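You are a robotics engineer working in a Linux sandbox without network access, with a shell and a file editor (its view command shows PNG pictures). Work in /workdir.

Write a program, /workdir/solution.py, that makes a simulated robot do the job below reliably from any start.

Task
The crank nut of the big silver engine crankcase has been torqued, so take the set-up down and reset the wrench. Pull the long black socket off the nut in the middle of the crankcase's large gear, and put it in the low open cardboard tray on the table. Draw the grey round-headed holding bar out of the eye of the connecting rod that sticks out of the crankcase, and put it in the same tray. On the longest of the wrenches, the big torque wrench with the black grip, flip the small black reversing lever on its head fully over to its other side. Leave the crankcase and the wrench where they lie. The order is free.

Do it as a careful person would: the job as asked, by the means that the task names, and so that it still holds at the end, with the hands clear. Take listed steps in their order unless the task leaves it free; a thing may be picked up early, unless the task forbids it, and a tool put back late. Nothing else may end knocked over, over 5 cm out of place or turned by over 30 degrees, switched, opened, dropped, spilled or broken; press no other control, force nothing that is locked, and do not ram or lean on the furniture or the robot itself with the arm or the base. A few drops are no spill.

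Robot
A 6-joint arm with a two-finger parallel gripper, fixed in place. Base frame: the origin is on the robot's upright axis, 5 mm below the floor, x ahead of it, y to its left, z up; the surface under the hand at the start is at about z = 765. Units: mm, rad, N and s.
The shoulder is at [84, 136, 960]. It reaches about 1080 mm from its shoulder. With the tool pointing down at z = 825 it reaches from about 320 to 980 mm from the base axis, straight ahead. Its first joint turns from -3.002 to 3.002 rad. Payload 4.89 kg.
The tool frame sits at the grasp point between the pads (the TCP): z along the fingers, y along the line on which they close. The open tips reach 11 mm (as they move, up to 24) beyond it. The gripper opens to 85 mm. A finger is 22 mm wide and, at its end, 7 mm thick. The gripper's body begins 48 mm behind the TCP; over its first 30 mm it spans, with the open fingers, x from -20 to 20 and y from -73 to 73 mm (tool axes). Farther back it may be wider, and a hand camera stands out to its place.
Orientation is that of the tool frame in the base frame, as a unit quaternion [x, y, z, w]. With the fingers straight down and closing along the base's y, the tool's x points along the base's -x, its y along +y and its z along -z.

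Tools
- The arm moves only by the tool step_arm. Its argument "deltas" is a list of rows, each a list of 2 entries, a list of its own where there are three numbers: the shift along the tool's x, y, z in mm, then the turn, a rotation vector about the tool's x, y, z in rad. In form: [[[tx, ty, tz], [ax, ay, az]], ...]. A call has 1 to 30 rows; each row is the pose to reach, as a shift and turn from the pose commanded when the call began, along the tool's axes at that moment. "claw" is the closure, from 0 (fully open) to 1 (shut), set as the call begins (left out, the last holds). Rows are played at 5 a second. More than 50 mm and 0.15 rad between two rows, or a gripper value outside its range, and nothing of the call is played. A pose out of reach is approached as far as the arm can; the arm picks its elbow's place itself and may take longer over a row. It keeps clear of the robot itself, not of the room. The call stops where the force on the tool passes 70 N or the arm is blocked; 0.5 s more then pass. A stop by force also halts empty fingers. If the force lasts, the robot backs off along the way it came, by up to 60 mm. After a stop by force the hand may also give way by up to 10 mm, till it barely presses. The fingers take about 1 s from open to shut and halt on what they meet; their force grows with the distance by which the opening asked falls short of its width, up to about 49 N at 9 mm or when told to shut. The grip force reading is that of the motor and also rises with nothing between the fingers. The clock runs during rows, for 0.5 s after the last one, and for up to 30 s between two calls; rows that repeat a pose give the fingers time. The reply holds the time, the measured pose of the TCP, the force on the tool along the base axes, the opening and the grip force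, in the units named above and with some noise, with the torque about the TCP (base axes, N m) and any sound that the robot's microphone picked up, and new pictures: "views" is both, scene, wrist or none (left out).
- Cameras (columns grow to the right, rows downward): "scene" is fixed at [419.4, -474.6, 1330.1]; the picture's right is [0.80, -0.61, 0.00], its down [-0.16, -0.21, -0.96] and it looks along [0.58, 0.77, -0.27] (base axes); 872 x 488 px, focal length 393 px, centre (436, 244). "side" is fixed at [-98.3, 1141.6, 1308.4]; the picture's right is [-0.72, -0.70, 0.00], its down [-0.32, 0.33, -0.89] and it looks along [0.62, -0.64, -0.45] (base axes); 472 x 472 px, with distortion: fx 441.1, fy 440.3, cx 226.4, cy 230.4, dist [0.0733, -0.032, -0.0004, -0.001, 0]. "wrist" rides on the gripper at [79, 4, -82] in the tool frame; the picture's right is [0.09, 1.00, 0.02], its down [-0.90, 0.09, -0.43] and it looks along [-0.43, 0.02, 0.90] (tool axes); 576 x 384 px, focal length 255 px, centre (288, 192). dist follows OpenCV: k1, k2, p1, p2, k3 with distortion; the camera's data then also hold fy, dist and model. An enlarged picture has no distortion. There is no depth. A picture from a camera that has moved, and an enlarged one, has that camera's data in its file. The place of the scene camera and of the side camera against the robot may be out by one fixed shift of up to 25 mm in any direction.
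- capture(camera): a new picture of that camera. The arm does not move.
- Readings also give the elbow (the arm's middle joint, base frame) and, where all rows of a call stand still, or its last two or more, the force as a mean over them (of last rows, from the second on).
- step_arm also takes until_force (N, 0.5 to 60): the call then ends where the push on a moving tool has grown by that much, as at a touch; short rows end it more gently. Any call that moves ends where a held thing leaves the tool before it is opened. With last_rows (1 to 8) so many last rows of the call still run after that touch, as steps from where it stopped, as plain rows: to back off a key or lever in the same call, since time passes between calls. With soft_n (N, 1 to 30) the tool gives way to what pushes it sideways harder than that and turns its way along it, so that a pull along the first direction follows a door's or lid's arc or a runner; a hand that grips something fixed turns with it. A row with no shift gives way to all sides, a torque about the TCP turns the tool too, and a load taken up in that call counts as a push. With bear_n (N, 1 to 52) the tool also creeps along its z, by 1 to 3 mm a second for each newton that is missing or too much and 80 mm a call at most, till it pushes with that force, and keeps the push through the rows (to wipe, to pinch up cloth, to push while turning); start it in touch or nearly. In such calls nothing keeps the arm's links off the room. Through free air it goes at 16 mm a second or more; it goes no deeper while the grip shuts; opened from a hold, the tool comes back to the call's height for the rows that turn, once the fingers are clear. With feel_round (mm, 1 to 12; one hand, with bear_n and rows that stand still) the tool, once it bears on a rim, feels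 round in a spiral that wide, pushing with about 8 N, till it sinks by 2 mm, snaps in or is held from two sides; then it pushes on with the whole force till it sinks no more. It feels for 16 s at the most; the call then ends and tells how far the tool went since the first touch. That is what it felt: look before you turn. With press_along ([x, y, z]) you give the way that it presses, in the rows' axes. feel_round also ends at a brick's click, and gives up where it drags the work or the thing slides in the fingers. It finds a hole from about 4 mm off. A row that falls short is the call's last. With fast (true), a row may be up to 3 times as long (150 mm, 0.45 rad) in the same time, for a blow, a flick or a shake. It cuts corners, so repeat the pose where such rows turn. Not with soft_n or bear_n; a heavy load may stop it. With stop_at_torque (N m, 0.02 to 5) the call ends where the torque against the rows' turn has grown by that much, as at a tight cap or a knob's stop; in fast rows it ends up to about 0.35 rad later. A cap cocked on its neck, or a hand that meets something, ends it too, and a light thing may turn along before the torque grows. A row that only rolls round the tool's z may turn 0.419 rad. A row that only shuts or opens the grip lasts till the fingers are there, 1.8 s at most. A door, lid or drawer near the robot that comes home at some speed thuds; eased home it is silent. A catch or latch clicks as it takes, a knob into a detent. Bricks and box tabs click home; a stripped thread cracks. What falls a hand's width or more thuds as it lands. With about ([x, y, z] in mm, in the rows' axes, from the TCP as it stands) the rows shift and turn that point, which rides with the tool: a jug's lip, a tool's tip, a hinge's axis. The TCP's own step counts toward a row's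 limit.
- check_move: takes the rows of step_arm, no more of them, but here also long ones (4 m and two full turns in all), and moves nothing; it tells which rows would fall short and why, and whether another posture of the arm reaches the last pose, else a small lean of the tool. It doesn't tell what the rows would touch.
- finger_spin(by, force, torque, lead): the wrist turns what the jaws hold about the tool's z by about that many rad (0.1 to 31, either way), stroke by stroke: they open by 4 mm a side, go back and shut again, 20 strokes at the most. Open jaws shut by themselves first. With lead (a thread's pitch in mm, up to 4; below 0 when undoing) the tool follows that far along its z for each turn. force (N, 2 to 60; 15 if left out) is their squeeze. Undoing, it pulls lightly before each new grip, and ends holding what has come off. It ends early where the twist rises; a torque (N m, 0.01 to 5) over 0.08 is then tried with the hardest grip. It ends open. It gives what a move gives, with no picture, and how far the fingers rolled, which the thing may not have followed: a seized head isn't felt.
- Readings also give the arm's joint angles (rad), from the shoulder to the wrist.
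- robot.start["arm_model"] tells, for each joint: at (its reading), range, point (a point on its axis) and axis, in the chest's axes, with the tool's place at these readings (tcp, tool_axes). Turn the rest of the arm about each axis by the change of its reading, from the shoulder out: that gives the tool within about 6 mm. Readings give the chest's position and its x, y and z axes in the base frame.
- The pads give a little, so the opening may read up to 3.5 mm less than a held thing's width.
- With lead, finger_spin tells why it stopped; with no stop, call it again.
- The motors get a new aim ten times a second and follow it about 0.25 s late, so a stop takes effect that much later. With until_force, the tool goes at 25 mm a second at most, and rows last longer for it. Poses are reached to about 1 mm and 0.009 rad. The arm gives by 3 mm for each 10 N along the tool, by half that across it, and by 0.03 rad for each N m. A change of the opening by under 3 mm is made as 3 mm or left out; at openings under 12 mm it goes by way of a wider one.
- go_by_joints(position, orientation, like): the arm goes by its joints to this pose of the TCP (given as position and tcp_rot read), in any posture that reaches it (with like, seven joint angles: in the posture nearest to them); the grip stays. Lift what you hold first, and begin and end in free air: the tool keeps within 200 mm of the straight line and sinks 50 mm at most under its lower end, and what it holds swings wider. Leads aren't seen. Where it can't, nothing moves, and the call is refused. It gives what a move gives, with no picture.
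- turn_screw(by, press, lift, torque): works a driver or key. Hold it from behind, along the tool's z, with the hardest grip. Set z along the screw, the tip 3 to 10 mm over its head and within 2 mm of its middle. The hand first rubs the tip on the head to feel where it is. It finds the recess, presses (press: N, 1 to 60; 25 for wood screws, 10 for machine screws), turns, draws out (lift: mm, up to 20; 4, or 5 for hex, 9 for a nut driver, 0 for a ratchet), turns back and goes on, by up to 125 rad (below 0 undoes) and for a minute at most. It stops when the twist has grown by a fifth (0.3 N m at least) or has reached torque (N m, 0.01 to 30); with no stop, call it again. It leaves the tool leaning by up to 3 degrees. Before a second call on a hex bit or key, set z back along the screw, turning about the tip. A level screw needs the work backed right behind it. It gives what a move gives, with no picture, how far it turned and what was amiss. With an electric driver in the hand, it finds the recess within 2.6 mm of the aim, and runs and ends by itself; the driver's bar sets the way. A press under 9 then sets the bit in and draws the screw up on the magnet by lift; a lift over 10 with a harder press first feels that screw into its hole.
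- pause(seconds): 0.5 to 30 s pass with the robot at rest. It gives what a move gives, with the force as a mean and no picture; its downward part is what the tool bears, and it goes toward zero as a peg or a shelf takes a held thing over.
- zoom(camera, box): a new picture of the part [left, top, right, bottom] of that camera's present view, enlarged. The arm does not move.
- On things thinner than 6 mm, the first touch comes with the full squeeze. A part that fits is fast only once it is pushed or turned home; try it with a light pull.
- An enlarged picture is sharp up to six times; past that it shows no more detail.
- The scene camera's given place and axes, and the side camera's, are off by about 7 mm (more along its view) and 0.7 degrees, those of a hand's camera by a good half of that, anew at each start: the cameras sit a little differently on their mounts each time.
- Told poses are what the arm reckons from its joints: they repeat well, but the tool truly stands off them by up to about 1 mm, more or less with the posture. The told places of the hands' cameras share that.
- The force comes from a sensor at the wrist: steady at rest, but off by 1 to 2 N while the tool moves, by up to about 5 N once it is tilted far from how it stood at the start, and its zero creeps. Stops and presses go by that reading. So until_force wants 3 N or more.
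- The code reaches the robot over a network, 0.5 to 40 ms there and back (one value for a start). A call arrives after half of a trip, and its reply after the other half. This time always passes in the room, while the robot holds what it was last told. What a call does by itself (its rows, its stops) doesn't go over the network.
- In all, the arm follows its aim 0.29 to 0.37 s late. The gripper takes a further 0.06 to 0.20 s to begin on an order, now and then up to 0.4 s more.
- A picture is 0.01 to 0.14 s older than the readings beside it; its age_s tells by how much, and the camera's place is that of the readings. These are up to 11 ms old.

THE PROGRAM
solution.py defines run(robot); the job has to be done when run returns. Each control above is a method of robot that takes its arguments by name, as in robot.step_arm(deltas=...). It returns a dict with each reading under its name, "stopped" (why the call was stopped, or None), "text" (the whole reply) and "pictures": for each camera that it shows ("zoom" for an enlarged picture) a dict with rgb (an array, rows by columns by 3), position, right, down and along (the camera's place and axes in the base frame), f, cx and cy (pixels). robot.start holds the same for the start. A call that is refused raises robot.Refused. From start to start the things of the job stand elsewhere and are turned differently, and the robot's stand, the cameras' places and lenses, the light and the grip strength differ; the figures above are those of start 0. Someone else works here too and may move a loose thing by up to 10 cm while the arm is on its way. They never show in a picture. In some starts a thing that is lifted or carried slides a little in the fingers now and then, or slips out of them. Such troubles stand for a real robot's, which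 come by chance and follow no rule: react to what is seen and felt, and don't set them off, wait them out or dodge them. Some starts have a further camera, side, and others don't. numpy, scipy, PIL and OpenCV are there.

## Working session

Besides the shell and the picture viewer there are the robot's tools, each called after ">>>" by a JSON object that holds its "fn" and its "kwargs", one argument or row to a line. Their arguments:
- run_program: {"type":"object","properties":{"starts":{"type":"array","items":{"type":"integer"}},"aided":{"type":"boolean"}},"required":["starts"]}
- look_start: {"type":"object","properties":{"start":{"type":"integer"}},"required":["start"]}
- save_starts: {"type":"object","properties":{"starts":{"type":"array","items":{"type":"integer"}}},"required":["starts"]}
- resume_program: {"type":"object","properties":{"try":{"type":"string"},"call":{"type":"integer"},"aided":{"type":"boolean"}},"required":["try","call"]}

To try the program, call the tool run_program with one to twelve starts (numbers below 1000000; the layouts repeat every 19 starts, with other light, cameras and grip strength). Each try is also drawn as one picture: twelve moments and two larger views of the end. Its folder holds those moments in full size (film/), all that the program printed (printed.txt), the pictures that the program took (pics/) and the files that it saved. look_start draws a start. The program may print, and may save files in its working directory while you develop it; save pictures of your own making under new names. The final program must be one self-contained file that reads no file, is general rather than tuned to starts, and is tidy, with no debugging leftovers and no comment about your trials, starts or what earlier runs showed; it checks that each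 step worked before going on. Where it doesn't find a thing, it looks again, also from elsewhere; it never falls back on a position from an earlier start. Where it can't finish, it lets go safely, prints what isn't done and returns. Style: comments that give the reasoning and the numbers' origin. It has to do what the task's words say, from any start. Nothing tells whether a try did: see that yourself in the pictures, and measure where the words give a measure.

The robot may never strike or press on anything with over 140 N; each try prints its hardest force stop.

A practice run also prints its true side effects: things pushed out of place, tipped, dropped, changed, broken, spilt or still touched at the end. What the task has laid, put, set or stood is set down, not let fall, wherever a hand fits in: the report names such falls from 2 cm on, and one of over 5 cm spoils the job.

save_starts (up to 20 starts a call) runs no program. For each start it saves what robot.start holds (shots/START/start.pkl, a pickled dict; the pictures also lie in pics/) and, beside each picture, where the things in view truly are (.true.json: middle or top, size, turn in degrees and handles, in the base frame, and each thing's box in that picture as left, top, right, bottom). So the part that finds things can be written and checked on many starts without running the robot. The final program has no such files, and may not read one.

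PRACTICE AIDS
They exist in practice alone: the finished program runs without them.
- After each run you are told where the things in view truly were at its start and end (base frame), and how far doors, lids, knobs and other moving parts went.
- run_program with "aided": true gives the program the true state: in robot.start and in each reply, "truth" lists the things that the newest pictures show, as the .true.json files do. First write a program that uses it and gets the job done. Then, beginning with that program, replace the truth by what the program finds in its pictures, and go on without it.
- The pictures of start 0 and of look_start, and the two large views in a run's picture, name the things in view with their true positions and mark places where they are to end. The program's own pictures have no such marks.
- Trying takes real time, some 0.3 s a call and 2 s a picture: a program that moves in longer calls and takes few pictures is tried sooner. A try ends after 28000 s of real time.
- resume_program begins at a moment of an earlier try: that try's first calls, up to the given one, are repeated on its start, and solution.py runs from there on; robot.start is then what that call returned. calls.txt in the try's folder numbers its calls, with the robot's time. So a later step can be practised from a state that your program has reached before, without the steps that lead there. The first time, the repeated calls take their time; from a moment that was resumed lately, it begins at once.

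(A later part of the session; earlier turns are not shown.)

View /workdir/shots/135/pics/000_side.png

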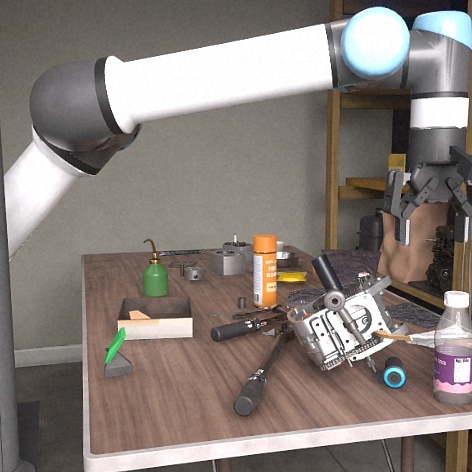

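```bash
cd /workdir && cat build.sh && wc -l src/*.py && cat src/d_bench.py
```

```text
#!/bin/bash
# build.sh dev [extra file] | final
cd /workdir
if [ "$1" = final ]; then cat src/[a-y]_*.py | grep -v '#DBG' > solution.py
else cat src/[a-y]_*.py src/z_dev.py $2 > solution.py; fi
cat src/[a-y]_*.py src/z_dev.py > dev.py
python -c "import solution" && wc -l solution.py
  312 src/a_base.py
  121 src/b_parts.py
  168 src/c_arm.py
  290 src/d_bench.py
  263 src/e_job.py
   34 src/z_dev.py
 1188 total
# ----------------------------------------------------------------------------------- finding

CLEAR = 340      # TCP height over the table at which a hanging bar clears the tallest bottles (225)


def sightings(part, picture, surface, keep=2, least=0.35):
    """Where a loose part rests on these points of a surface, the likeliest first.

    In close pictures the parts score over 0.4, and the tray's walls and the other part under 0.3.
    """
    surface, found = surface[picture.shows(surface)], []
    for rest in RESTS[part] if len(surface) else []:
        sketch = rest.sketch(picture.eye - surface.mean(axis=0))
        for pose in sketch.scan(picture, surface + UP * rest.height, rest.yaws, 3, keep, apart=25):
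            pose = sketch.fit([picture], pose, (3, 3, 0, 0 if rest is STANDING else 0.1), 2)[1]
            found.append(Sighting(*rest.refine(picture, pose), rest))
    found.sort(key=lambda sighting: -sighting.score)
    dbg('spot', part, [(round(s.score, 2), RESTS[part].index(s.rest), s.pose) for s in found[:3]])  #DBG
    return (sighting for sighting in found if sighting.score > least)


class Bench:
    """Finds the things on the table and keeps what is known of them."""

    def __init__(self, arm):
        self.arm = arm
        self.table = 765.0                  # the stated height, until the crankcase is measured
        self.origin = self.axes = None      # the crankcase's frame
        self.seated = {}                    # the socket's top and the bar's head, if seen in their seats
        self.tray = self.tray_picture = None
        self.head = self.head_picture = self.lever = None
        self.first_views = []               # overviews from before anything was taken

    def overhead(self, point, tool):
        """The place at carrying height over a point, or as near to it as the arm reaches."""
        tcp = np.r_[point[:2], max(point[2], self.table + CLEAR)]
        for _ in range(20):
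            if self.arm.reaches(tcp + self.arm.outward(tcp) * 10, tool):
                break
            tcp -= self.arm.outward(tcp) * 15
        return tcp

    def rise(self):
        """Back the hand out along its fingers and up, to where it can swing freely."""
        arm = self.arm
        back = arm.tcp - arm.tool[:, 2] * 60
        if back[2] < self.table + CLEAR and arm.reaches(back, arm.tool):
            arm.line(back)
        if arm.tcp[2] < self.table + CLEAR - 15:
            arm.line(self.overhead(arm.tcp, arm.tool))

    def go_over(self, tcp, tool, **options):
        """Go to a pose by way of the carrying height. True if a touch ended the way down."""
        self.rise()
        self.arm.travel(self.overhead(tcp, tool), tool)
        return self.arm.line(tcp, tool, **options)

    def look_down(self, point):
        """Look straight down. The more the hand is rolled round, the nearer its wrist stays to the robot."""
        self.rise()
        bearing = self.arm.model.bearing(point)
        return self.arm.aim(point, 390, -UP, *[heading(bearing + roll) for roll in (1.6, 2.0, 2.4, 2.8)])

    def overviews(self):
        """Pictures of the table, further and further to both sides, and then of its near edge."""
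        arm = self.arm
        first = arm.model.bearing(arm.tcp if self.origin is None else self.origin)
        for reach, range_, lean, swings in ((790, 740, 0.58, (0, 0.4, -0.4, -0.8, 0.8, 1.2, -1.2)),
                                            (540, 620, 0.1, (-0.8, 0, 0.8))):
            for swing in swings:
                out = heading(first + swing)
                self.rise()
                TAG[0] = 'overview'  #DBG
                if arm.aim(arm.model.base + out * reach + UP * self.table, range_, out * lean - UP, out):
                    yield arm.picture()

    def search(self, name, pattern, height, step, yaws, least, confirm):
        """Go through the overviews until confirm accepts a likely pose."""
        places = lattice(self.arm.model.base + UP * (self.table + height), 1080, step)
        for picture in self.overviews():
            if self.tray is None:
                self.first_views.append(picture)
            fits = [pattern.fit([picture], pose, (6, 6, 0, 0.06), 2.5)
                    for pose in pattern.scan(picture, places, yaws, 5, keep=4)]
            dbg(name, 'swing', sorted(fits, key=lambda fit: -fit[0])[:2])  #DBG
            for score, pose in sorted(fits, key=lambda fit: -fit[0]):
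                if score > least and confirm(picture, pose):
                    return
        raise Setback(f"the {name} is nowhere to be seen")

    def find_crankcase(self):
        """Look at the crankcase where it was, or else search for it."""
        if self.origin is None or not self.measure_crankcase(np.r_[self.origin, np.arctan2(*self.axes[1::-1, 0])]):
            # The sketch rates the whole set-up over 0.6, and other things under 0.55; it rates a bare crankcase lower.
            self.search("crankcase", CRANKCASE, CASE_HEIGHT, 12, np.arange(36) * TAU / 36,
                        0.55 if self.origin is None else 0.45, lambda _, pose: self.measure_crankcase(pose))

    def sight_holes(self, picture):
        """{index: pixel} of the bolt holes, which may together be off by 20 mm and 4 degrees."""
        view = picture.in_frame(self.origin, self.axes)
        shifts = np.vstack([lattice(UP * z, 22, 1.5) for z in range(-20, 21, 8)])
        poses = ALL_BOLT_HOLES.scan(view, shifts, np.arange(-4, 5) * 0.018, 1.2, keep=3, apart=4)
        _, pose = best_of(ALL_BOLT_HOLES.fit([view], rough, (0.7, 0.7, 4, 0.007), 1) for rough in poses)
        pixels = {}
        for i, hole in enumerate(placed(BOLT_HOLES, pose)[0] if poses else []):
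            score, at = BOLT_HOLE.fit([view], np.r_[hole, 0], (0.7, 0.7, 0, 0), 0.7)
            if score > 0.55:
                pixels[i] = view.pixels(at[:3])
        return pixels

    def measure_crankcase(self, pose):
        """Measure the crankcase from four sides, and the socket and the bar on it."""
        arm = self.arm
        known = self.origin, self.axes, arm.mount
        self.origin, self.axes = pose[:3], turn(UP * pose[3]) @ CASE_SLOPE
        views = []
        # Rolling and tilting the camera between views separates its own error from the part's
        # place. The last view faces the flat side of the bar's head. Directions: crankcase frame.
        for along, down in (((0, 0, -1), (1, 0.5, 0)), ((0, -0.25, -1), (0.5, -1, 0)),
                            ((-0.1, 0.4, -1), (-0.5, 1, 0)), ((-0.1, 0.9, -1), (1, 0.5, 0))):
            middle = self.origin + self.axes @ (-15, -10, 0)
            TAG[0] = 'case'  #DBG
            if not arm.aim(middle, 320, self.axes @ along, self.axes @ down):
                continue
            picture = arm.picture(middle, 120)
            views.append((picture, self.sight_holes(picture)))
            dbg('holes', sorted(views[-1][1]))  #DBG
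            if len(views[0][1]) < 5:
                break
            misfit = self.adjust(views)
            dbg('adjust', misfit, self.origin, arm.mount * [1, 1, 1, 1e3, 1e3, 1e3], turn_of(self.axes) * 1e3)  #DBG
        if sum(len(holes) >= 4 for _, holes in views) < 3 or misfit > 0.8:
            self.origin, self.axes, arm.mount = known
            return False
        self.table = self.origin[2] - CASE_HEIGHT
        self.see_seats([picture.in_frame(self.origin, self.axes) for picture, _ in views])
        return True

    def adjust(self, views):
        """Fit the crankcase's frame and the camera's mount to the sightings; gives the misfit in pixels."""
        def misses(x):
            axes = self.axes @ turn(x[3:6])
            holes = self.origin + x[:3] + BOLT_HOLES @ axes.T
            # Each term is in units of its usual error: the mount's 3 mm and 5 mrad, the slope's
            # 10 mrad and a sighting's 0.3 pixels.
            terms = [x[6:9] / 3, x[9:] / 0.005, (axes[2] - CASE_SLOPE[2]) / 0.01]
            for picture, pixels in views:
                picture.correct(x[6:])
                terms += [(picture.pixels(holes[i]) - pixel) / 0.3 for i, pixel in pixels.items()]
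            return np.concatenate(terms)

        x = least_squares(misses, np.zeros(12), x_scale="jac", loss="soft_l1", f_scale=2).x
        misfit = 0.3 * np.median(np.abs(misses(x)[9:]))
        self.origin, self.axes, self.arm.mount = self.origin + x[:3], self.axes @ turn(x[3:6]), x[6:]
        return misfit

    def see_seats(self, views):
        """Note the socket's top and the bar's head, as far as they show in their seats."""
        self.seated = {}
        score, top = SOCKET_TOP.fit(views, np.r_[SOCKET_SEAT, 0], (3, 3, 6, 0), 0.7)
        dbg('socket top', score, top)  #DBG
        if score > 0.4:
            self.seated[SOCKET] = top[:3]
        side = frame(BAR_FACING, BAR_AXIS)
        score, hole = BAR_HOLE.fit([views[-1].in_frame(BAR_SEAT, side)], np.zeros(4), (4, 4, 0, 0), 0.7)
        dbg('bar hole', score, hole)  #DBG
        if score > 0.5:
            self.seated[BAR] = BAR_SEAT + side @ hole[:3]

    def check_crankcase(self):
        """From where the hand is, make sure that the crankcase still lies as it was measured."""
        TAG[0] = 'check_case'  #DBG
        view = self.arm.picture(self.origin, 130).in_frame(self.origin, self.axes)
        score, shift = ALL_BOLT_HOLES.fit([view], np.zeros(4), (0.5, 0.5, 0, 0), 0.8)
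        dbg('check case', score, shift)  #DBG
        # The socket and the fingers hide up to half of the holes.
        if score < 0.25 or distance(shift[:2], 0) > 3:
            raise Setback("the crankcase has been moved")

    def find_tray(self):
        """Look at the tray where it was, since it may have been moved, or else search for it."""
        def confirm(overview, rough):
            score, pose = self.fit_tray(overview, rough, 30)
            return score > 0.3 and self.measure_tray(pose, 0.4)

        if self.tray is None or not self.measure_tray(self.tray, 0.3):
            self.search("tray", TRAY, 0, 15, np.arange(15) * np.pi / 15, 0.42, confirm)

    def fit_tray(self, picture, near, radius=120):
        """(score, pose) of the tray near a place. From close by it scores over 0.45, other things under 0.3."""
        places = lattice(np.r_[near[:2], self.table], radius, 5)
        fits = []
        for rough in TRAY_EDGES_ROUGH.scan(picture, places, np.arange(45) * np.pi / 45, 2.5, keep=5, apart=12):
            edges, pose = TRAY_EDGES.fit([picture], np.r_[rough, 1], (3, 3, 0, 0.03, 0.02), 1)
            hollow = TRAY_HOLLOW.match(picture, pose, 2.5)[0]
            if abs(pose[4] - 1) < 0.09 and min(edges, hollow) > 0:
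                fits.append((np.sqrt(edges * hollow), pose))
        dbg(TAG[0], *best_of(fits))  #DBG
        return best_of(fits)

    def measure_tray(self, pose, least):
        """Look from above, and once more if the tray turns out to be well off the picture's middle."""
        arm = self.arm
        self.rise()
        for _ in range(3):
            middle, out = np.r_[pose[:2], self.table], arm.outward(pose)
            # High up in the picture the tray is clear of the fingers, and to one side also of what they hold.
            TAG[0] = 'tray'  #DBG
            if not arm.aim(middle + UP * TRAY_RIM, 460, out * 0.3 - UP, out, lift=0.27, aside=0.35 * arm.holding):
                return False
            picture = arm.picture(middle, 190)
            score, pose = self.fit_tray(picture, middle)
            if score < 0.2:
                return False
            if distance(pose[:3], middle) < 40:
                if score > least:
                    self.tray, self.tray_picture = pose, picture
                return score > least
        return False

    def tray_stayed(self):
        """Measure the tray anew, if possible from where the hand is; True if it stands as before."""
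        before = self.tray
        TAG[0] = 'check_tray'  #DBG
        score, pose = self.fit_tray(self.arm.picture(), before)
        if score < 0.2 or tray_shift(before, pose) > 15:
            self.find_tray()
        return tray_shift(before, self.tray) < 10

    def tray_room(self, points):
        """How far inside the tray's walls these points lie."""
        local = (points - self.tray[:3]) @ turn(UP * self.tray[3])
        return (TRAY_HALF * self.tray[4] - np.abs(local[..., :2])).min(axis=-1)

    def in_tray(self, part):
        """The part, if the last picture of the tray shows it in there."""
        floor = lattice(self.tray[:3] + UP * TRAY_FLOOR, 140, 5)
        return next(sightings(part, self.tray_picture, floor[self.tray_room(floor) > 8]), None)

    def is_new(self, sighting):
        """What lay there from the beginning is a look-alike, such as a wrench's grip."""
        _, pose, rest = sighting
        dbg('new?', pose, [rest.sketch(view.eye - pose[:3]).match(view, pose, 2)[0] for view in self.first_views])  #DBG
        return all(rest.sketch(view.eye - pose[:3]).match(view, pose, 2) < 0.55 for view in self.first_views)

    def find_fallen(self, part):
        """Look over the table for a part that has slipped out; None if it shows nowhere."""
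        table = lattice(self.arm.model.base + UP * self.table, 1000, 6)
        for view in self.first_views:
            view.correct(self.arm.mount)
        for overview in self.overviews():
            for rough in filter(self.is_new, sightings(part, overview, table, keep=5, least=0.25)):
                place = np.r_[rough.pose[:2], self.table]
                near = distance(table, place) < 40
                if near.any() and self.look_down(place):
                    TAG[0] = 'fallen'  #DBG
                    for sighting in filter(self.is_new, sightings(part, self.arm.picture(place, 120), table[near])):
                        return sighting
                table = table[~near]
        return None

    def find_head(self):
        """Look at the wrench's head where it was, or else search for the wrench; sets the lever's angle."""
        if self.head is None or not self.measure_head(self.head):
            self.search("big torque wrench", WRENCH, WRENCH_HEIGHT, 10, np.arange(90) * TAU / 90, 0.6,
                        lambda _, pose: self.measure_head(np.r_[placed([WRENCH_TO_LEVER], pose)[0, 0], pose[3]]))

    def measure_head(self, pose):
        """From straight above the polished face is bright, and its height does not shift its place."""
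        TAG[0] = 'head'  #DBG
        middle = pose[:3] + heading(pose[3]) * 12
        if not self.look_down(middle):
            return False
        picture = self.arm.picture(middle, 70)
        poses = HEAD_ROUGH.scan(picture, lattice(pose[:3], 60, 1.5), pose[3] + np.arange(-4, 5) * 0.08,
                                1.2, keep=3, apart=5)
        score, head = best_of(HEAD.fit([picture], rough, (0.8, 0.8, 0, 0.04), 0.5) for rough in poses)
        dbg('head', score, head)  #DBG
        if score < 0.45:
            return False
        angles = head[3] + np.pi + np.radians(np.arange(-35, 36))
        score, lever = best_of(LEVER.fit([picture], rough, (0.3, 0.3, 0, 0.03), 0.4)
                               for rough in LEVER.scan(picture, head[None, :3], angles, 0.5))
        if score < 0.4:
            return False
        self.head, self.lever, self.head_picture = head, wrap(lever[3] - head[3] - np.pi), picture
        dbg('lever', score, np.degrees(self.lever))  #DBG
        return True
```

```bash
cd /workdir && cat src/c_arm.py src/z_dev.py
```

```text
# ----------------------------------------------------------------------------------- the arm

FULL_OPENING = 85
EMPTY = 8        # jaws that close further hold neither part: the bar's tip is 14 thick


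def fingertip(opening):
    """How far the tips reach beyond the TCP: they swing on an arc, from 11 mm open to 24 mm shut."""
    return 24 - 13 * (opening / FULL_OPENING) ** 2


class Kinematics:
    """The arm's own model, to tell what is in reach and to swing round the base in an arc."""

    def __init__(self, start):
        model = start["arm_model"]
        chest, axes = np.array(start["chest position"]), np.array(start["chest axes"]).T
        self.used = [i for i, axis in enumerate(model["axis"]) if np.any(axis)]
        self.at = np.array(model["at"])[self.used]
        self.limits = np.array(model["range"])[self.used]
        self.points = chest + np.array(model["point"])[self.used] @ axes.T
        self.axes = unit(np.array(model["axis"])[self.used] @ axes.T)
        self.tcp = chest + axes @ model["tcp"]
        self.tool = turn(turn_of(axes @ np.array(model["tool_axes"]).T))
        self.base = self.points[0] * [1, 1, 0]

    def bearing(self, point):
        return np.arctan2(point[1] - self.base[1], point[0] - self.base[0])

    def forward(self, joints):
        """The TCP, the tool's axes, and a point on and the direction of each joint's axis."""
        rotation, shift, points, axes = np.eye(3), np.zeros(3), [], []
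        for point, axis, step in zip(self.points, self.axes, turn(self.axes * (joints - self.at)[:, None])):
            points.append(rotation @ point + shift)
            axes.append(rotation @ axis)
            rotation, shift = rotation @ step, shift + rotation @ (point - step @ point)
        return rotation @ self.tcp + shift, rotation @ self.tool, np.array(points), np.array(axes)

    def solve(self, tcp, tool):
        """Joint angles for a pose, well off a stretched elbow or wrist; None if there are none."""
        joints = self.at.copy()
        joints[0] += wrap(self.bearing(tcp) - self.bearing(self.tcp))
        rest = self.forward(joints)[1].T @ tool
        joints[5] += np.arctan2(rest[1, 0] - rest[0, 1], rest[0, 0] + rest[1, 1])
        for _ in range(40):
            at, axes_now, points, axes = self.forward(joints)
            miss = np.r_[(tcp - at) / 300, turn_of(tool @ axes_now.T)]   # 300 mm weigh as one radian
            if np.abs(miss).max() < 1e-4:
                joints[5] = wrap(joints[5])
                free = np.all((joints > self.limits[:, 0] + 0.03) & (joints < self.limits[:, 1] - 0.03))
                return joints if free and joints[2] > 0.25 and 0.3 < joints[4] < 2.84 else None
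            slopes = np.vstack([np.cross(axes, at - points).T / 300, axes.T])
            step = np.linalg.solve(slopes.T @ slopes + 1e-3 * np.eye(6), slopes.T @ miss)
            joints += step * min(1.0, 0.4 / np.abs(step).max())
        return None


class Arm:
    """Moves to poses of the base frame, grips, and takes pictures."""

    def __init__(self, robot):
        self.robot = robot
        self.model = Kinematics(robot.start)
        self.note(robot.start)
        self.holding = False
        self.mount = np.zeros(6)
        self.lens = Picture(robot.start["pictures"]["wrist"], self.tcp, self.tool, self.opening, self.mount)
        self.lens = self.lens.in_frame(self.tcp, self.tool)

    def note(self, reading):
        self.reading = reading
        self.tcp = np.array(reading["position"])
        self.tool = Rotation.from_quat(reading["tcp_rot"]).as_matrix()
        self.opening = reading["gripper_width"]

    def outward(self, point):
        return heading(self.model.bearing(point))

    def reaches(self, tcp, tool):
        return self.model.solve(tcp, tool) is not None

    def play(self, poses, **options):
        """Go through the poses. True if a touch that was asked for ended the move."""
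        for first in range(0, len(poses), 30):
            rows = [[((tcp - self.tcp) @ self.tool).tolist(), turn_of(self.tool.T @ tool).tolist()]
                    for tcp, tool in poses[first:first + 30]]
            self.note(self.robot.step_arm(deltas=rows, **options))
            stopped = self.reading["stopped"]
            if self.holding and self.opening < EMPTY:
                raise Setback("the part has slipped out of the fingers")
            if stopped and "asked" in stopped:
                return True
            if stopped:
                raise Setback(f"the arm was stopped: {stopped}")
            if distance(self.tcp, poses[first + len(rows) - 1][0]) > 10:
                raise Setback("the arm fell short of a pose")
        return False

    def line(self, tcp, tool=None, step=30, **options):
        """Go straight to a pose, so many mm a row."""
        swing = np.zeros(3) if tool is None else turn_of(self.tool.T @ tool)
        rows = int(max(distance(tcp, self.tcp) / step, distance(swing, 0) / 0.1)) + 1
        shares = np.minimum(1, np.arange(1, rows + 2) / rows)
        return self.play([(self.tcp + (tcp - self.tcp) * s, self.tool @ turn(swing * s)) for s in shares],
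                         **options)

    def travel(self, tcp, tool):
        """Go to a pose with all joints turning evenly, which never winds the wrist into its stop."""
        goal = self.model.solve(tcp, tool)
        if goal is None:
            raise Setback("a pose is out of reach")
        now = np.array(self.reading["joint angles"])[self.model.used]
        shares = np.linspace(0, 1, 41)
        way = [self.model.forward(now + (goal - now) * s) for s in shares]
        # Rows of 38 mm or 0.11 rad leave a margin to the limits of 50 mm and 0.15 rad.
        rows = np.cumsum([0] + [max(distance(a[0], b[0]) / 38, distance(turn_of(a[1].T @ b[1]), 0) / 0.11)
                                for a, b in zip(way, way[1:])])
        poses = []
        for s in np.interp(np.linspace(0, rows[-1], int(rows[-1]) + 2)[1:], rows, shares):
            at, axes = self.model.forward(now + (goal - now) * s)[:2]
            poses.append((at + (self.tcp - way[0][0]) * (1 - s), axes))
        self.play(poses + [(tcp, tool)] * 2)

    def grip(self, opening):
        """Drive the jaws to this opening; five rows give them the second they need."""
        self.play([(self.tcp, self.tool)] * 5, claw=1 - opening / FULL_OPENING)

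    def release(self, opening):
        self.holding = False
        self.grip(opening)

    def settle(self):
        """Stand still until the jaws tell whether they still hold something."""
        self.note(self.robot.pause(seconds=1.5))
        self.holding = self.holding and self.opening >= EMPTY

    def aim(self, target, range_, along, *downs, lift=0.0, aside=0.0):
        """Bring the camera to look at a point, with one of the directions downs pointing down the picture.

        The point then lies by the angles lift and aside off the picture's middle. Where the view is out
        of reach, the camera looks more and more from the robot's side. False if that does not help.
        """
        for lean in np.arange(0, 0.8, 0.08):
            for down in downs:
                sight = frame(unit(along) + self.outward(target) * lean, np.cross(down, along))
                tool = sight @ turn([-lift, aside, 0]) @ self.lens.axes.T
                tcp = target - sight[:, 2] * range_ - tool @ self.lens.eye
                if self.reaches(tcp, tool):
                    dbg('aim lean', lean, down)  #DBG
                    self.travel(tcp, tool)
                    return True
        return False

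    def picture(self, target=None, radius=None):
        """The whole view, or an enlarged one of so many mm round a point."""
        if target is None:
            data = self.robot.capture(camera="wrist")["pictures"]["wrist"]
        else:
            size = np.array(self.lens.hidden.shape[::-1])
            point = (target - self.tcp) @ self.tool
            depth = (point - self.lens.eye) @ self.lens.axes[:, 2]
            half = size / 2 * np.clip(2 * radius * self.lens.f / depth / size[1], 1 / 6, 1)
            middle = np.clip(self.lens.pixels(point), half, size - half)
            box = [int(edge) for edge in np.r_[middle - half, middle + half]]
            data = self.robot.zoom(camera="wrist", box=box)["pictures"]["zoom"]
        return Picture(data, self.tcp, self.tool, self.opening, self.mount)




# ---- development only
import pickle, traceback, time
np.set_printoptions(precision=2, suppress=True, linewidth=250, legacy='1.25')
KEEP, TAG, LOG = [], [''], []
def dbg(*a): LOG.append(' '.join(f'{x:.2f}' if isinstance(x, (float, np.floating)) else str(x) for x in a))
class Spy:
    def __init__(s, robot): s.r = robot; s.start = robot.start; s.Refused = robot.Refused; s.seen = {}; s.truth(robot.start)
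    def truth(s, r):
        for t in r.get('truth') or []:
            if t['name'] in ('card tray', 'large torque wrench', 'engine crankcase', 'deep socket', 'crank holding bar'):
                p = t.get('centre') or t.get('top')
                if t['name'] not in s.seen or distance(p, s.seen[t['name']]) > 4: dbg('   TRUE', t['name'], p, t.get('yaw'), t.get('tilt')); s.seen[t['name']] = p
        for p in (r.get('pictures') or {}).values(): p['truth'] = r.get('truth')
    def __getattr__(s, name):
        def call(**k):
            HOOK(s, name, k)
            r = getattr(s.r, name)(**k); s.__dict__['n'] = s.__dict__.get('n', 0) + 1; s.truth(r)
            if 'position' in r and name not in ('zoom', 'capture'):
                extra = [l for l in r['text'].split('\n') if l.split(':')[0] not in ('clock', 'position', 'tcp_rot', 'wrist_force', 'wrist_torque', 'gripper_width', 'grasp_force', 'joint angles', 'elbow', 'chest position', 'chest axes', 'mean force') and 'joints allow' not in l]
                dbg(f"  #{s.n} t={r['clock']} n={len(k.get('deltas', []))}", {a: b for a, b in k.items() if a != 'deltas'}, r['position'], 'F', r['wrist_force'], 'w', r['gripper_width'], 'g', r['grasp_force'], extra or '')
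            return r
        return call
def HOOK(spy, name, k): pass
_run = run
_print = print
def print(*a): dbg('PRINT', *a); _print(*a)
def run(robot):
    t = time.process_time()
    try: _run(Spy(robot))
    except Exception: dbg(traceback.format_exc()); _print('CRASH', traceback.format_exc()[-300:])
    dbg('cpu', time.process_time() - t)
    open('log.txt', 'w').write('\n'.join(LOG) + '\n'); pickle.dump(KEEP, open('keep.pkl', 'wb'))
```

```bash
cd /workdir && cat src/e_job.py
```

```text
# ----------------------------------------------------------------------------------- the job

LEAN = 0.26      # the fingers point this much away from the robot, which adds 60 mm to its reach
DRAW = 140       # a part is drawn out so far, which takes it clear of everything round its seat
BAR_REACH = 105  # from the TCP to the bar's tip, when it is held by its head

# How to take a part, and what follows for putting it down: it then hangs so far under the TCP,
# and comes to rest over this span ahead of it. tip_first: it has to be laid over after it touches.
Grasp = namedtuple("Grasp", "part tcp tool width way_out hang span tip_first")


def leaning(ahead, up=UP, lean=LEAN):
    """The tool pointing down and a little ahead, closing sideways, with the camera behind it."""
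    return frame(ahead * np.tan(lean) - up, -ahead)


class Job:
    """The three steps. Each can be begun anew after a setback, and returns once it is seen to be done."""

    def __init__(self, robot):
        self.arm = Arm(robot)
        self.bench = Bench(self.arm)
        self.upset = False          # there has been a setback since the hand was last known to be clear
        self.seats_known = False
        self.senses = [1, -1]       # the two ways round to come over a fallen part
        self.grasp = None           # of the part that was taken last
        self.taken = set()          # the parts that have been in the hand
        self.laid = set()           # those that it has put down
        self.stowed = {}            # sightings of those that lie in the tray
        self.ahead = None           # the tray's axis along which parts are laid
        self.lever_goal = None

    def stow(self, part):
        """Bring a part into the tray, from wherever it is."""
        if not self.arm.holding:
            grasp = self.locate(part)
            if grasp is None:
                return
            self.take(grasp)
        for _ in range(4):
            spot, tool = self.choose_spot()
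            # From 70 mm short of the tray's middle and 230 mm up, the camera sees all four walls.
            short = 70 + (spot - self.bench.tray[:3]) @ self.ahead
            self.bench.go_over(spot - self.ahead * short + UP * 230, tool)
            if self.bench.tray_stayed():
                break
        self.put_down(spot, tool, slack=35)
        self.look_into_tray()
        if part not in self.stowed:
            raise Setback(f"the {part} does not show in the tray")

    def look_into_tray(self):
        self.bench.find_tray()
        seen = {part: self.bench.in_tray(part) for part in self.taken}
        self.stowed = {part: sighting for part, sighting in seen.items() if sighting}

    def locate(self, part):
        """Find a part, bring the open hand over it and give the grasp; None if it can stay where it is."""
        bench = self.bench
        if not self.seats_known:
            bench.find_crankcase()
            self.seats_known = True
            self.look_into_tray()
        sighting = self.stowed.get(part)
        # A part that has only fallen into the tray may lie on the other one or in its way. It is laid
        # properly, unless it is so near a wall that a finger could catch the tray.
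        if sighting and (part in self.laid or bench.tray_room(sighting.pose[:3]) < sighting.rest.width / 2 + 18):
            return None
        if not sighting and part not in bench.seated and self.taken:
            sighting = bench.find_fallen(part)
        # A part that shows nowhere is felt for in its seat, where it may just have turned.
        return self.over_fallen(part, sighting) if sighting else self.over_seat(part)

    def over_seat(self, part):
        bench = self.bench
        if part == SOCKET:
            # The pads then cover the socket's upper half.
            uphill, _, axis = bench.axes.T
            tcp = bench.origin + bench.axes @ bench.seated.get(part, SOCKET_SEAT) - axis * 18
            grasp = Grasp(part, tcp, leaning(uphill, axis), SOCKET_WIDTH, axis, SOCKET_LENGTH - 18, (-17, 17), False)
        else:
            # From straight above, flat on the head's sides, with the tips short of the rod.
            facing = bench.axes @ BAR_FACING
            down = frame(facing, -UP)[:, 0]
            tcp = bench.origin + bench.axes @ bench.seated.get(part, BAR_SEAT) - down * 12
            grasp = Grasp(part, tcp, frame(down, np.cross(down, facing)), BAR_HEAD_WIDTH, bench.axes @ BAR_AXIS,
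                          85, (-48, 78), True)
        bench.go_over(grasp.tcp - grasp.tool[:, 2] * 95, grasp.tool)
        bench.check_crankcase()
        self.arm.grip(grasp.width + 20)
        return grasp

    def over_fallen(self, part, sighting):
        _, pose, rest = sighting
        axis, away = heading(pose[3]), (pose[:3] - self.bench.origin) * [1, 1, 0]
        # Close by the crankcase the hand leans aside from it. The camera's side needs room, too:
        # if the reach allows, it is turned away from the crankcase first, and the other way next time.
        aside = np.cross(axis, np.cross(unit(away), axis)) * (0.35 if distance(away, 0) < 180 else 0)
        self.senses.reverse()
        for sense in np.multiply(self.senses, np.copysign(1, axis @ away)):
            tool = leaning(axis * sense, unit(UP + aside))
            # The fingertips end 5 mm under the part's middle.
            tcp = pose[:3] - tool[:, 2] * (fingertip(rest.width) - 5)
            if self.arm.reaches(tcp + UP * DRAW, tool):
                break
        else:
            raise Setback(f"the {part} lies out of reach")
        self.arm.grip(rest.width + 13)
        if self.bench.go_over(tcp - tool[:, 2] * 90, tool, step=5, until_force=8):
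            raise Setback(f"the hand met something on its way to the {part}")
        span = np.sort(np.multiply(rest.span, sense)) + 5
        return Grasp(part, tcp, tool, rest.width, UP, tcp[2] - pose[2] + rest.height, span, False)

    def take(self, grasp):
        arm, part = self.arm, grasp.part
        arm.line(grasp.tcp, grasp.tool, step=5, until_force=8)
        if distance(arm.tcp, grasp.tcp) > 6:
            raise Setback(f"the hand met something on its way to the {part}")
        self.taken.add(part)
        arm.grip(0)
        if abs(arm.opening - grasp.width) > 4:
            raise Setback(f"the fingers missed the {part}")
        self.grasp, arm.holding = grasp, True
        self.stowed.pop(part, None)
        # A tight fit takes up to 49 N. Both parts are free after 60 mm.
        if arm.line(arm.tcp + grasp.way_out * 60, step=5, until_force=55):
            arm.release(grasp.width + 20)
            raise Setback(f"the {part} is stuck")
        arm.line(arm.tcp + grasp.way_out * (DRAW - 60))

    def choose_spot(self):
        """Where on the tray's floor, and with the tool how, to put down the part in the hand."""
        arm, bench, grasp = self.arm, self.bench, self.grasp
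        middle = bench.tray[:3] + UP * TRAY_FLOOR
        out = arm.outward(middle) if self.ahead is None else self.ahead
        self.ahead = ahead = max((heading(bench.tray[3] + k * TAU / 4) for k in range(4)), key=lambda d: d @ out)
        side = np.cross(UP, ahead)
        # The tray may jut over the table's edge, so the socket, being first, goes to the crankcase's
        # side. Standing, it also goes ahead, where the hand that lays the bar does not come.
        wish = middle + side * np.sign(side @ (bench.origin - middle)) * (42 if grasp.part == SOCKET else -30)
        wish += ahead * (25 if np.ptp(grasp.span) < 40 else 0)
        centres = middle + grid(range(-66, 67, 6), range(-66, 67, 6)) @ np.array([ahead, side, UP])
        prints = centres[:, None] + np.outer(np.linspace(-0.5, 0.5, 7) * np.ptp(grasp.span), ahead)
        # The opening fingers take 42 mm to either side, and their linkage 55 more than the other part's 17.
        cramped = np.maximum(15 - bench.tray_room(prints).min(axis=1), 42 - bench.tray_room(centres)).clip(0) * 2
        for other in self.stowed.values():
            points = placed(grid(np.linspace(*other.rest.span, 7), [0]), other.pose)[0]
            cramped += (72 - distance(prints[:, :, None, :2], points[:, :2]).min(axis=(1, 2))).clip(0)
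        cost = 5 * cramped + distance(centres, wish)
        for centre in centres[np.argsort(cost)]:
            spot = centre - ahead * np.mean(grasp.span)
            # Leaning 0.1 further, a socket still rights itself.
            for tool in (leaning(ahead), turn(np.cross(arm.outward(spot), UP) * 0.1) @ leaning(ahead)):
                if arm.reaches(spot + UP * (grasp.hang + 70), tool):
                    dbg('spot at', (centre - middle) @ ahead, (centre - middle) @ side, cost.min())  #DBG
                    return spot, tool
        raise Setback("the tray is out of reach")

    def put_down(self, spot, tool, slack):
        """Lower the part until it touches, and let go unless that is more than slack mm too high."""
        arm, grasp = self.arm, self.grasp
        # Feeling begins high enough for a part that has slid down in the fingers, or meets the rim.
        arm.line(spot + UP * (grasp.hang + 70), tool)
        touched = arm.line(spot + UP * 10, tool, step=3.7, until_force=3.5)
        dbg('H', arm.tcp[2] - spot[2], grasp.hang)  #DBG
        if not touched or arm.tcp[2] - spot[2] > grasp.hang + slack:
            raise Setback("the part did not come down on the tray's floor")
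        if grasp.tip_first:
            # In a light grip the bar swivels between the pads while its head is lowered round its tip.
            arm.grip(BAR_HEAD_WIDTH - 2)
            slope = np.arccos(np.clip((arm.tcp[2] - spot[2] - 15) / BAR_REACH, 0, 1))
            arc = [BAR_REACH * (UP * np.cos(a) - self.ahead * np.sin(a)) for a in np.linspace(slope, 1.65, 26)]
            if not arm.play([(arm.tcp + point - arc[0], tool) for point in arc[1:]], until_force=16):
                raise Setback("the bar's head did not come down")
            dbg('H', arm.tcp[2] - spot[2])  #DBG
        self.laid.add(grasp.part)
        arm.release(max(40, grasp.width + 13))

    def flip_lever(self):
        """Pinch the lever at its pivot and roll it over to its other stop."""
        arm, bench = self.arm, self.bench
        bench.rise()
        arm.grip(FULL_OPENING)
        bench.find_head()
        if self.lever_goal is None:
            self.lever_goal = -np.copysign(LEVER_STOP, bench.lever)
        along = heading(bench.head[3] + np.pi + bench.lever)
        tool = frame(-UP, along)
        # 3 mm from the pivot the lever is widest, and the fingers clear the square drive.
        bench.go_over(bench.head[:3] + along * 3 + UP * 110, tool)
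        TAG[0] = 'head_near'  #DBG
        picture = arm.picture(bench.head[:3], 45)
        head = HEAD.fit([picture, bench.head_picture], bench.head, (0.5, 0.5, 1.5, 0.01), 0.5)[1]
        dbg('near', HEAD.score([picture], head, 0.5)[0], head - bench.head)  #DBG
        if HEAD.score([picture], head, 0.5)[0] < 0.3:
            raise Setback("the wrench has been moved")
        pivot = head[:3]
        arm.grip(16)
        on_face = pivot + along * 3 + UP * fingertip(16)
        arm.line(on_face + UP * 20, tool)
        touched = arm.line(on_face - UP * 8, tool, step=1.5, until_force=4)
        dbg('H', arm.tcp[2] - on_face[2])  #DBG
        if not touched or arm.tcp[2] > on_face[2] + 8:
            raise Setback("the fingers did not come down on the wrench's head")
        arm.line(arm.tcp + UP * 1.2, tool)
        arm.grip(4)
        if not 5 < arm.opening < 10:
            raise Setback("the fingers missed the lever")
        # Turning 2.5 degrees too far takes up the give of pads and arm, so the lever meets its stop.
        swing = self.lever_goal + np.copysign(np.radians(2.5), self.lever_goal) - bench.lever
        turns = [turn(UP * angle) for angle in np.linspace(0, swing, 30)[1:]]
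        arm.play([(pivot + t @ (arm.tcp - pivot), t @ arm.tool) for t in turns], stop_at_torque=1.2)
        arm.grip(16)
        bench.rise()
        arm.grip(FULL_OPENING)
        bench.find_head()
        # Pictures give the lever's angle to within 2 degrees.
        if bench.lever * np.sign(self.lever_goal) < LEVER_STOP - np.radians(3):
            raise Setback("the lever is not at its stop")

    def collect(self):
        """After a setback: come to rest, get clear, and trust nothing that was seen before."""
        arm = self.arm
        arm.settle()
        # Fingers that hold no part may still have caught something, and must not drag it along.
        arm.grip(0 if arm.holding else min(FULL_OPENING, arm.opening + 10))
        self.bench.rise()
        if not arm.holding:
            arm.grip(FULL_OPENING)
        self.seats_known = self.upset = False

    def let_go(self):
        """Set a part that is still in the hand down where the tray was seen last."""
        if self.arm.holding:
            spot, tool = self.choose_spot()
            self.bench.go_over(spot + UP * (self.grasp.hang + 70), tool)
            self.put_down(spot, tool, slack=70)
        self.bench.rise()

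    def attempt(self, step, *arguments):
        """Try a step up to five times; True if it worked."""
        for _ in range(5):
            try:
                if self.upset:
                    self.collect()
                step(*arguments)
                return True
            except (Setback, self.arm.robot.Refused) as trouble:
                print(f"Setback: {trouble}.")
                self.upset = True
        return False


def run(robot):
    job = Job(robot)
    for part in (SOCKET, BAR):
        if not job.arm.holding and not job.attempt(job.stow, part):
            job.attempt(job.let_go)
    undone = [f"the {part} is not seen in the tray" for part in (SOCKET, BAR) if part not in job.stowed]
    if job.arm.holding or not job.attempt(job.flip_lever):
        job.attempt(job.let_go)
        undone.append("the reversing lever is not seen at its other stop")
    print("Not done: " + "; ".join(undone) + "." if undone else "Done: socket and bar are in the tray, the lever is over.")
```

```bash
cd /workdir && cat src/a_base.py
```

```text
"""Take down the crank-nut set-up and reset the big torque wrench.

Everything is found with the hand camera, by laying drawings of the parts over its pictures:
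first roughly in an overview, then exactly in enlarged close views. The crankcase's bolt holes
also serve to calibrate that camera. Heights at which something is set down or gripped close to
a surface are found by touch. Units are mm, rad and N, in the robot's base frame.
"""
import copy
from collections import namedtuple

import cv2
import numpy as np
from scipy.optimize import least_squares
from scipy.spatial.transform import Rotation


class Setback(Exception):
    """A step did not work out; it can be tried again after a new look."""


# ---------------------------------------------------------------------------------- geometry

UP = np.array([0.0, 0.0, 1.0])
TAU = 2 * np.pi


def unit(v):
    return np.asarray(v, float) / np.linalg.norm(v, axis=-1, keepdims=True)


def distance(a, b):
    return np.linalg.norm(np.subtract(a, b), axis=-1)


def wrap(angle, period=TAU):
    return (angle + period / 2) % period - period / 2


def turn(vector):
    return Rotation.from_rotvec(vector).as_matrix()


def turn_of(matrix):
    return Rotation.from_matrix(matrix).as_rotvec()


def heading(angle):
    return np.array([np.cos(angle), np.sin(angle), 0.0])


def frame(z, x):
    """Axes, as columns, with this z and an x as near to the given one as possible."""
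    z = unit(z)
    x = unit(x - z * np.dot(x, z))
    return np.column_stack([x, np.cross(z, x), z])


def flat(xy, z=0.0):
    return np.column_stack([xy, np.full(len(xy), float(z))])


def grid(xs, ys, z=0.0):
    return flat([(x, y) for x in xs for y in ys], z)


def lattice(centre, radius, step):
    """Evenly spaced points on a level disc."""
    steps = np.arange(-radius, radius + step, step)
    points = grid(steps, steps)
    return centre + points[distance(points, 0) <= radius]


def circle(radius, count, centre=(0, 0, 0)):
    return np.add(centre, [radius * heading(k * TAU / count) for k in range(count)])


def ring(radius, count, centre=(0, 0, 0)):
    """Points on a circle, and their outward normals."""
    return circle(radius, count, centre), circle(1, count)


def cylinder(radius, a, b):
    """Points on both rims of a cylinder whose axis runs from a to b."""
    rim = circle(radius, 16) @ frame(np.subtract(b, a), np.ones(3)).T
    return np.vstack([rim + a, rim + b])


def outline(corners, spacing, closed=True):
    """Points along a level, anticlockwise polygon, and their outward normals."""
    corners = np.vstack([corners, corners[:1]]) if closed else corners
    sides = np.diff(corners, axis=0)
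    run = np.r_[0, np.cumsum(distance(sides, 0))]
    at = np.arange(spacing / 2, run[-1], spacing)
    side = np.searchsorted(run, at) - 1
    ahead = unit(sides[side])
    return corners[side] + ahead * (at - run[side])[:, None], np.cross(ahead, UP)


def joined(*outlines):
    return tuple(np.vstack(column) for column in zip(*outlines))


def placed(points, poses):
    """A part's points at each of the poses (x, y, z, yaw and, if given, a size factor)."""
    poses = np.atleast_2d(poses)
    cos, sin = np.cos(poses[:, 3:4]), np.sin(poses[:, 3:4])
    x, y, z = np.asarray(points, float).T
    turned = np.stack([cos * x - sin * y, sin * x + cos * y, z + 0 * cos], axis=-1)
    return poses[:, None, :3] + turned * (poses[:, None, 4:] if poses.shape[1] > 4 else 1)


# ------------------------------------------------------------------------------------ seeing

# Wood is light in red and dark in blue: red shows dark things on it best, blue silver ones.
# Their difference tells brown wood and card from any steel, whether it lies in light or in shade.
RED, BLUE, GREY, BROWN = (1, 0, 0), (0, 0, 1), (1 / 3, 1 / 3, 1 / 3), (3, 0, -2.8)


class Picture:
    """A picture of the hand camera in which points of the room can be looked up."""

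    def __init__(self, data, tcp, tool, opening, mount):
        KEEP.append((dict(data), tcp, tool, opening, mount.copy(), TAG[0]))  #DBG
        # Logarithms make contrasts independent of the light; the 12 tames the grain in shadows.
        self.log = np.log(data["rgb"].astype(np.float32) + 12)
        self.f, self.centre = data["f"], np.array([data["cx"], data["cy"]]) - 0.5
        self.tcp, self.tool = tcp, tool
        self.told_eye = np.array(data["position"])
        self.told_axes = turn(turn_of(np.column_stack([data["right"], data["down"], data["along"]])))
        self.correct(mount)
        self.layers = {}
        self.hidden = self.behind_fingers(opening)

    def correct(self, mount):
        """Allow for the shift (tool axes) and turn (camera axes) of the camera on its bracket."""
        self.eye = self.told_eye + self.tool @ mount[:3]
        self.axes = self.told_axes @ turn(mount[3:])

    def behind_fingers(self, opening):
        """The pixels covered by two boxes round each finger: its pad and its linkage."""
        mask = np.zeros(self.log.shape[:2], np.uint8)
        half, tip = opening / 2, fingertip(opening)
        boxes = [(14, (half - 3, half + 17), (-30, tip + 4)),
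                 (23, (half - 12, min(76, half + 45)), (-55, tip - 40))]
        for side in (-1, 1):
            for width, ys, zs in boxes:
                box = np.array([(x, side * y, z) for x in (-width, width) for y in ys for z in zs])
                corners = self.pixels(self.tcp + box @ self.tool.T).astype(np.int32)
                cv2.fillConvexPoly(mask, cv2.convexHull(corners), 1)
        return mask > 0

    def in_frame(self, origin, axes):
        """The same picture, for points that are given in a part's own frame."""
        view = copy.copy(self)
        view.eye, view.axes = (self.eye - origin) @ axes, axes.T @ self.axes
        return view

    def pixels(self, points):
        seen = (points - self.eye) @ self.axes
        return seen[..., :2] / np.maximum(seen[..., 2:], 1) * self.f + self.centre

    def shows(self, points):
        u, v = np.moveaxis(np.rint(self.pixels(points)).astype(int), -1, 0)
        rows, columns = self.hidden.shape
        return (u >= 0) & (u < columns) & (v >= 0) & (v < rows) & ~self.hidden[v % rows, u % columns]

    def read(self, points, colour, blur):
        """Log brightness, blurred over so many mm, at a table of points; NaN where unseen."""
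        sigma = round(max(0.5, blur * self.f / distance(points[:, 0].mean(axis=0), self.eye)), 1)
        if (colour, sigma) not in self.layers:
            layer = cv2.GaussianBlur(self.log @ np.float32(colour), (0, 0), sigma)
            self.layers[colour, sigma] = np.where(self.hidden, np.float32("nan"), layer)
        return cv2.remap(self.layers[colour, sigma], self.pixels(points).astype(np.float32), None,
                         cv2.INTER_LINEAR, borderValue=np.nan)


class Pattern:
    """How a part looks. match(picture, poses, blur) rates poses: 0 for no likeness, 1 at best."""

    def score(self, pictures, poses, blur):
        return np.mean([self.match(picture, poses, blur) for picture in pictures], axis=0)

    def scan(self, picture, places, yaws, blur, keep=1, apart=60):
        """The best few poses out of all these places and yaws."""
        places = places[picture.shows(places)]
        if not len(places):
            return []
        scores = np.array([self.match(picture, flat(places, yaw), blur) for yaw in yaws])
        best, poses = scores.max(axis=0), []
        for _ in range(keep):
            i = best.argmax()
            poses.append(np.r_[places[i], yaws[scores[:, i].argmax()]])
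            best[distance(places, places[i]) < apart] = -1
        return poses

    def fit(self, pictures, guess, spread, blur):
        """(score, pose) near a guess: a cloud of trial poses contracts round its best members."""
        random = np.random.default_rng(0)
        trials = guess + np.multiply(spread, random.standard_normal((400, len(guess))))
        trials[0] = guess
        for _ in range(10):
            scores = self.score(pictures, trials, blur)
            best = trials[np.argsort(-scores)[:25]]
            scatter = random.standard_normal((200, 25)) @ (best - best.mean(axis=0)) / 4.5
            trials = np.vstack([best[0], best[:8].mean(axis=0) + scatter])
        return scores.max(), best[0]


class Sketch(Pattern):
    """Patches (points, shade from 0 to 1), rated by their correlation with the picture."""

    def __init__(self, colour, *patches):
        self.colour = colour
        self.points = np.vstack([points for points, _ in patches])
        shades = np.concatenate([np.full(len(points), shade) for points, shade in patches])
        self.shades = unit(shades - shades.mean())

    def match(self, picture, poses, blur):
        values = picture.read(placed(self.points, poses), self.colour, blur)
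        count = np.maximum(1, np.isfinite(values).sum(axis=1, keepdims=True))
        values = np.nan_to_num(values - np.nansum(values, axis=1, keepdims=True) / count)
        # Contrasts under 10 % are wood grain or shading and must not add up to a likeness.
        return values @ self.shades / np.sqrt((values ** 2 + 0.1 ** 2).sum(axis=1))


class Edges(Pattern):
    """An outline, rated by the share of it along which the picture has an edge of its direction.

    Where dark_inside is false, either side of the edge may be the darker one.
    """

    def __init__(self, line, dark_inside=True, colour=GREY):
        (self.points, self.normals), self.dark_inside, self.colour = line, dark_inside, colour

    def match(self, picture, poses, blur):
        out = 1.5 * blur * self.normals
        ahead = np.cross(UP, out)
        probes = placed(np.vstack([self.points + step for step in (out, -out, ahead, -ahead)]), poses)
        outside, inside, front, back = np.split(picture.read(probes, self.colour, blur), 4, axis=1)
        across, along = outside - inside, front - back
        # An edge counts half when it is 14 degrees off or has a contrast of only 4.5 %.
        votes = across * np.where(self.dark_inside, np.abs(across), across)
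        return np.nan_to_num(votes / (across ** 2 + (4 * along) ** 2 + 0.045 ** 2)).mean(axis=1)


class Hollow(Pattern):
    """An area that is plain (to within 20 %) and darker (by 30 %) than most of what lies round it."""

    def __init__(self, inside, outside):
        self.inside, self.outside = inside, outside

    def match(self, picture, poses, blur):
        inside, outside = (picture.read(placed(points, poses), RED, blur) for points in (self.inside, self.outside))
        level = np.median(np.nan_to_num(inside), axis=1, keepdims=True)
        plain, darker = 1 / (1 + ((inside - level) / 0.2) ** 2), np.tanh((outside - level) / 0.3)
        return np.nan_to_num(plain).mean(axis=1) * np.nan_to_num(darker).mean(axis=1)


class AllOf(Pattern):
    """Patterns that must all be there: the weakest makes up half of the score."""

    def __init__(self, *parts):
        self.parts = parts

    def match(self, picture, poses, blur):
        scores = np.array([part.match(picture, poses, blur) for part in self.parts])
        return (scores.mean(axis=0) + scores.min(axis=0)) / 2


class Rest:
    """One way for a loose part, made up of cylinders along its x, to rest on a level surface.

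    Its origin then lies height mm over that surface, and there it is width mm wide.
    """

    def __init__(self, solids, colour, height, width, yaws):
        self.solids, self.colour, self.height, self.width, self.yaws = solids, colour, height, width, yaws
        self.span = np.vstack(solids)[:, 0].min(), np.vstack(solids)[:, 0].max()

    def silhouette(self, eye, spacing):
        """The outline as seen from an eye, drawn on the level plane through the origin."""
        shadows = [eye + (solid - eye) * eye[2] / (eye[2] - solid[:, 2:]) for solid in self.solids]
        hulls = [cv2.convexHull(np.float32(shadow[:, :2]))[:, 0] for shadow in shadows]
        points, out = joined(*[outline(flat(hull), spacing) for hull in hulls])
        outer = [all(cv2.pointPolygonTest(hull, beside[:2].tolist(), False) < 0 for hull in hulls)
                 for beside in points + 3 * out]
        return points[outer], out[outer]

    def sketch(self, eye):
        """A rough pattern. A part that lies looks much the same from anywhere above; one that stands does not."""
        points, out = self.silhouette(eye if len(self.yaws) == 1 else UP * 400, 12)
        return AllOf(*[Sketch(self.colour, (points[half] - 5 * out[half], 0), (points[half] + 7 * out[half], 1))
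                       for half in (points[:, 1] > 0, points[:, 1] <= 0)])

    def refine(self, picture, pose):
        """(score, pose) near a rough pose. All four sides must show, or a wrench's grip would pass."""
        points, out = self.silhouette((picture.eye - pose[:3]) @ turn(UP * pose[3]), 3)
        edges = AllOf(Edges((points, out), False), Edges((points, out), True, self.colour))
        pose = edges.fit([picture], pose, (2, 2, 0, 0.06), 1.2)[1]
        facing = np.rint(np.arctan2(out[:, 1], out[:, 0]) * 4 / TAU) % 4
        sides = []
        for line in [(points[facing == k], out[facing == k]) for k in range(4)]:
            cues = (Edges(line, False), Edges(line, True, (1, 0, -1)),
                    Sketch(self.colour, (line[0] - 3 * line[1], 0), (line[0] + 4 * line[1], 1)))
            sides.append(np.mean([cue.match(picture, pose, 1.2) for cue in cues]))
        return (np.mean(sides) + min(sides)) / 2, pose


def best_of(fits):
    return max(fits, key=lambda fit: fit[0], default=(0.0, None))
```

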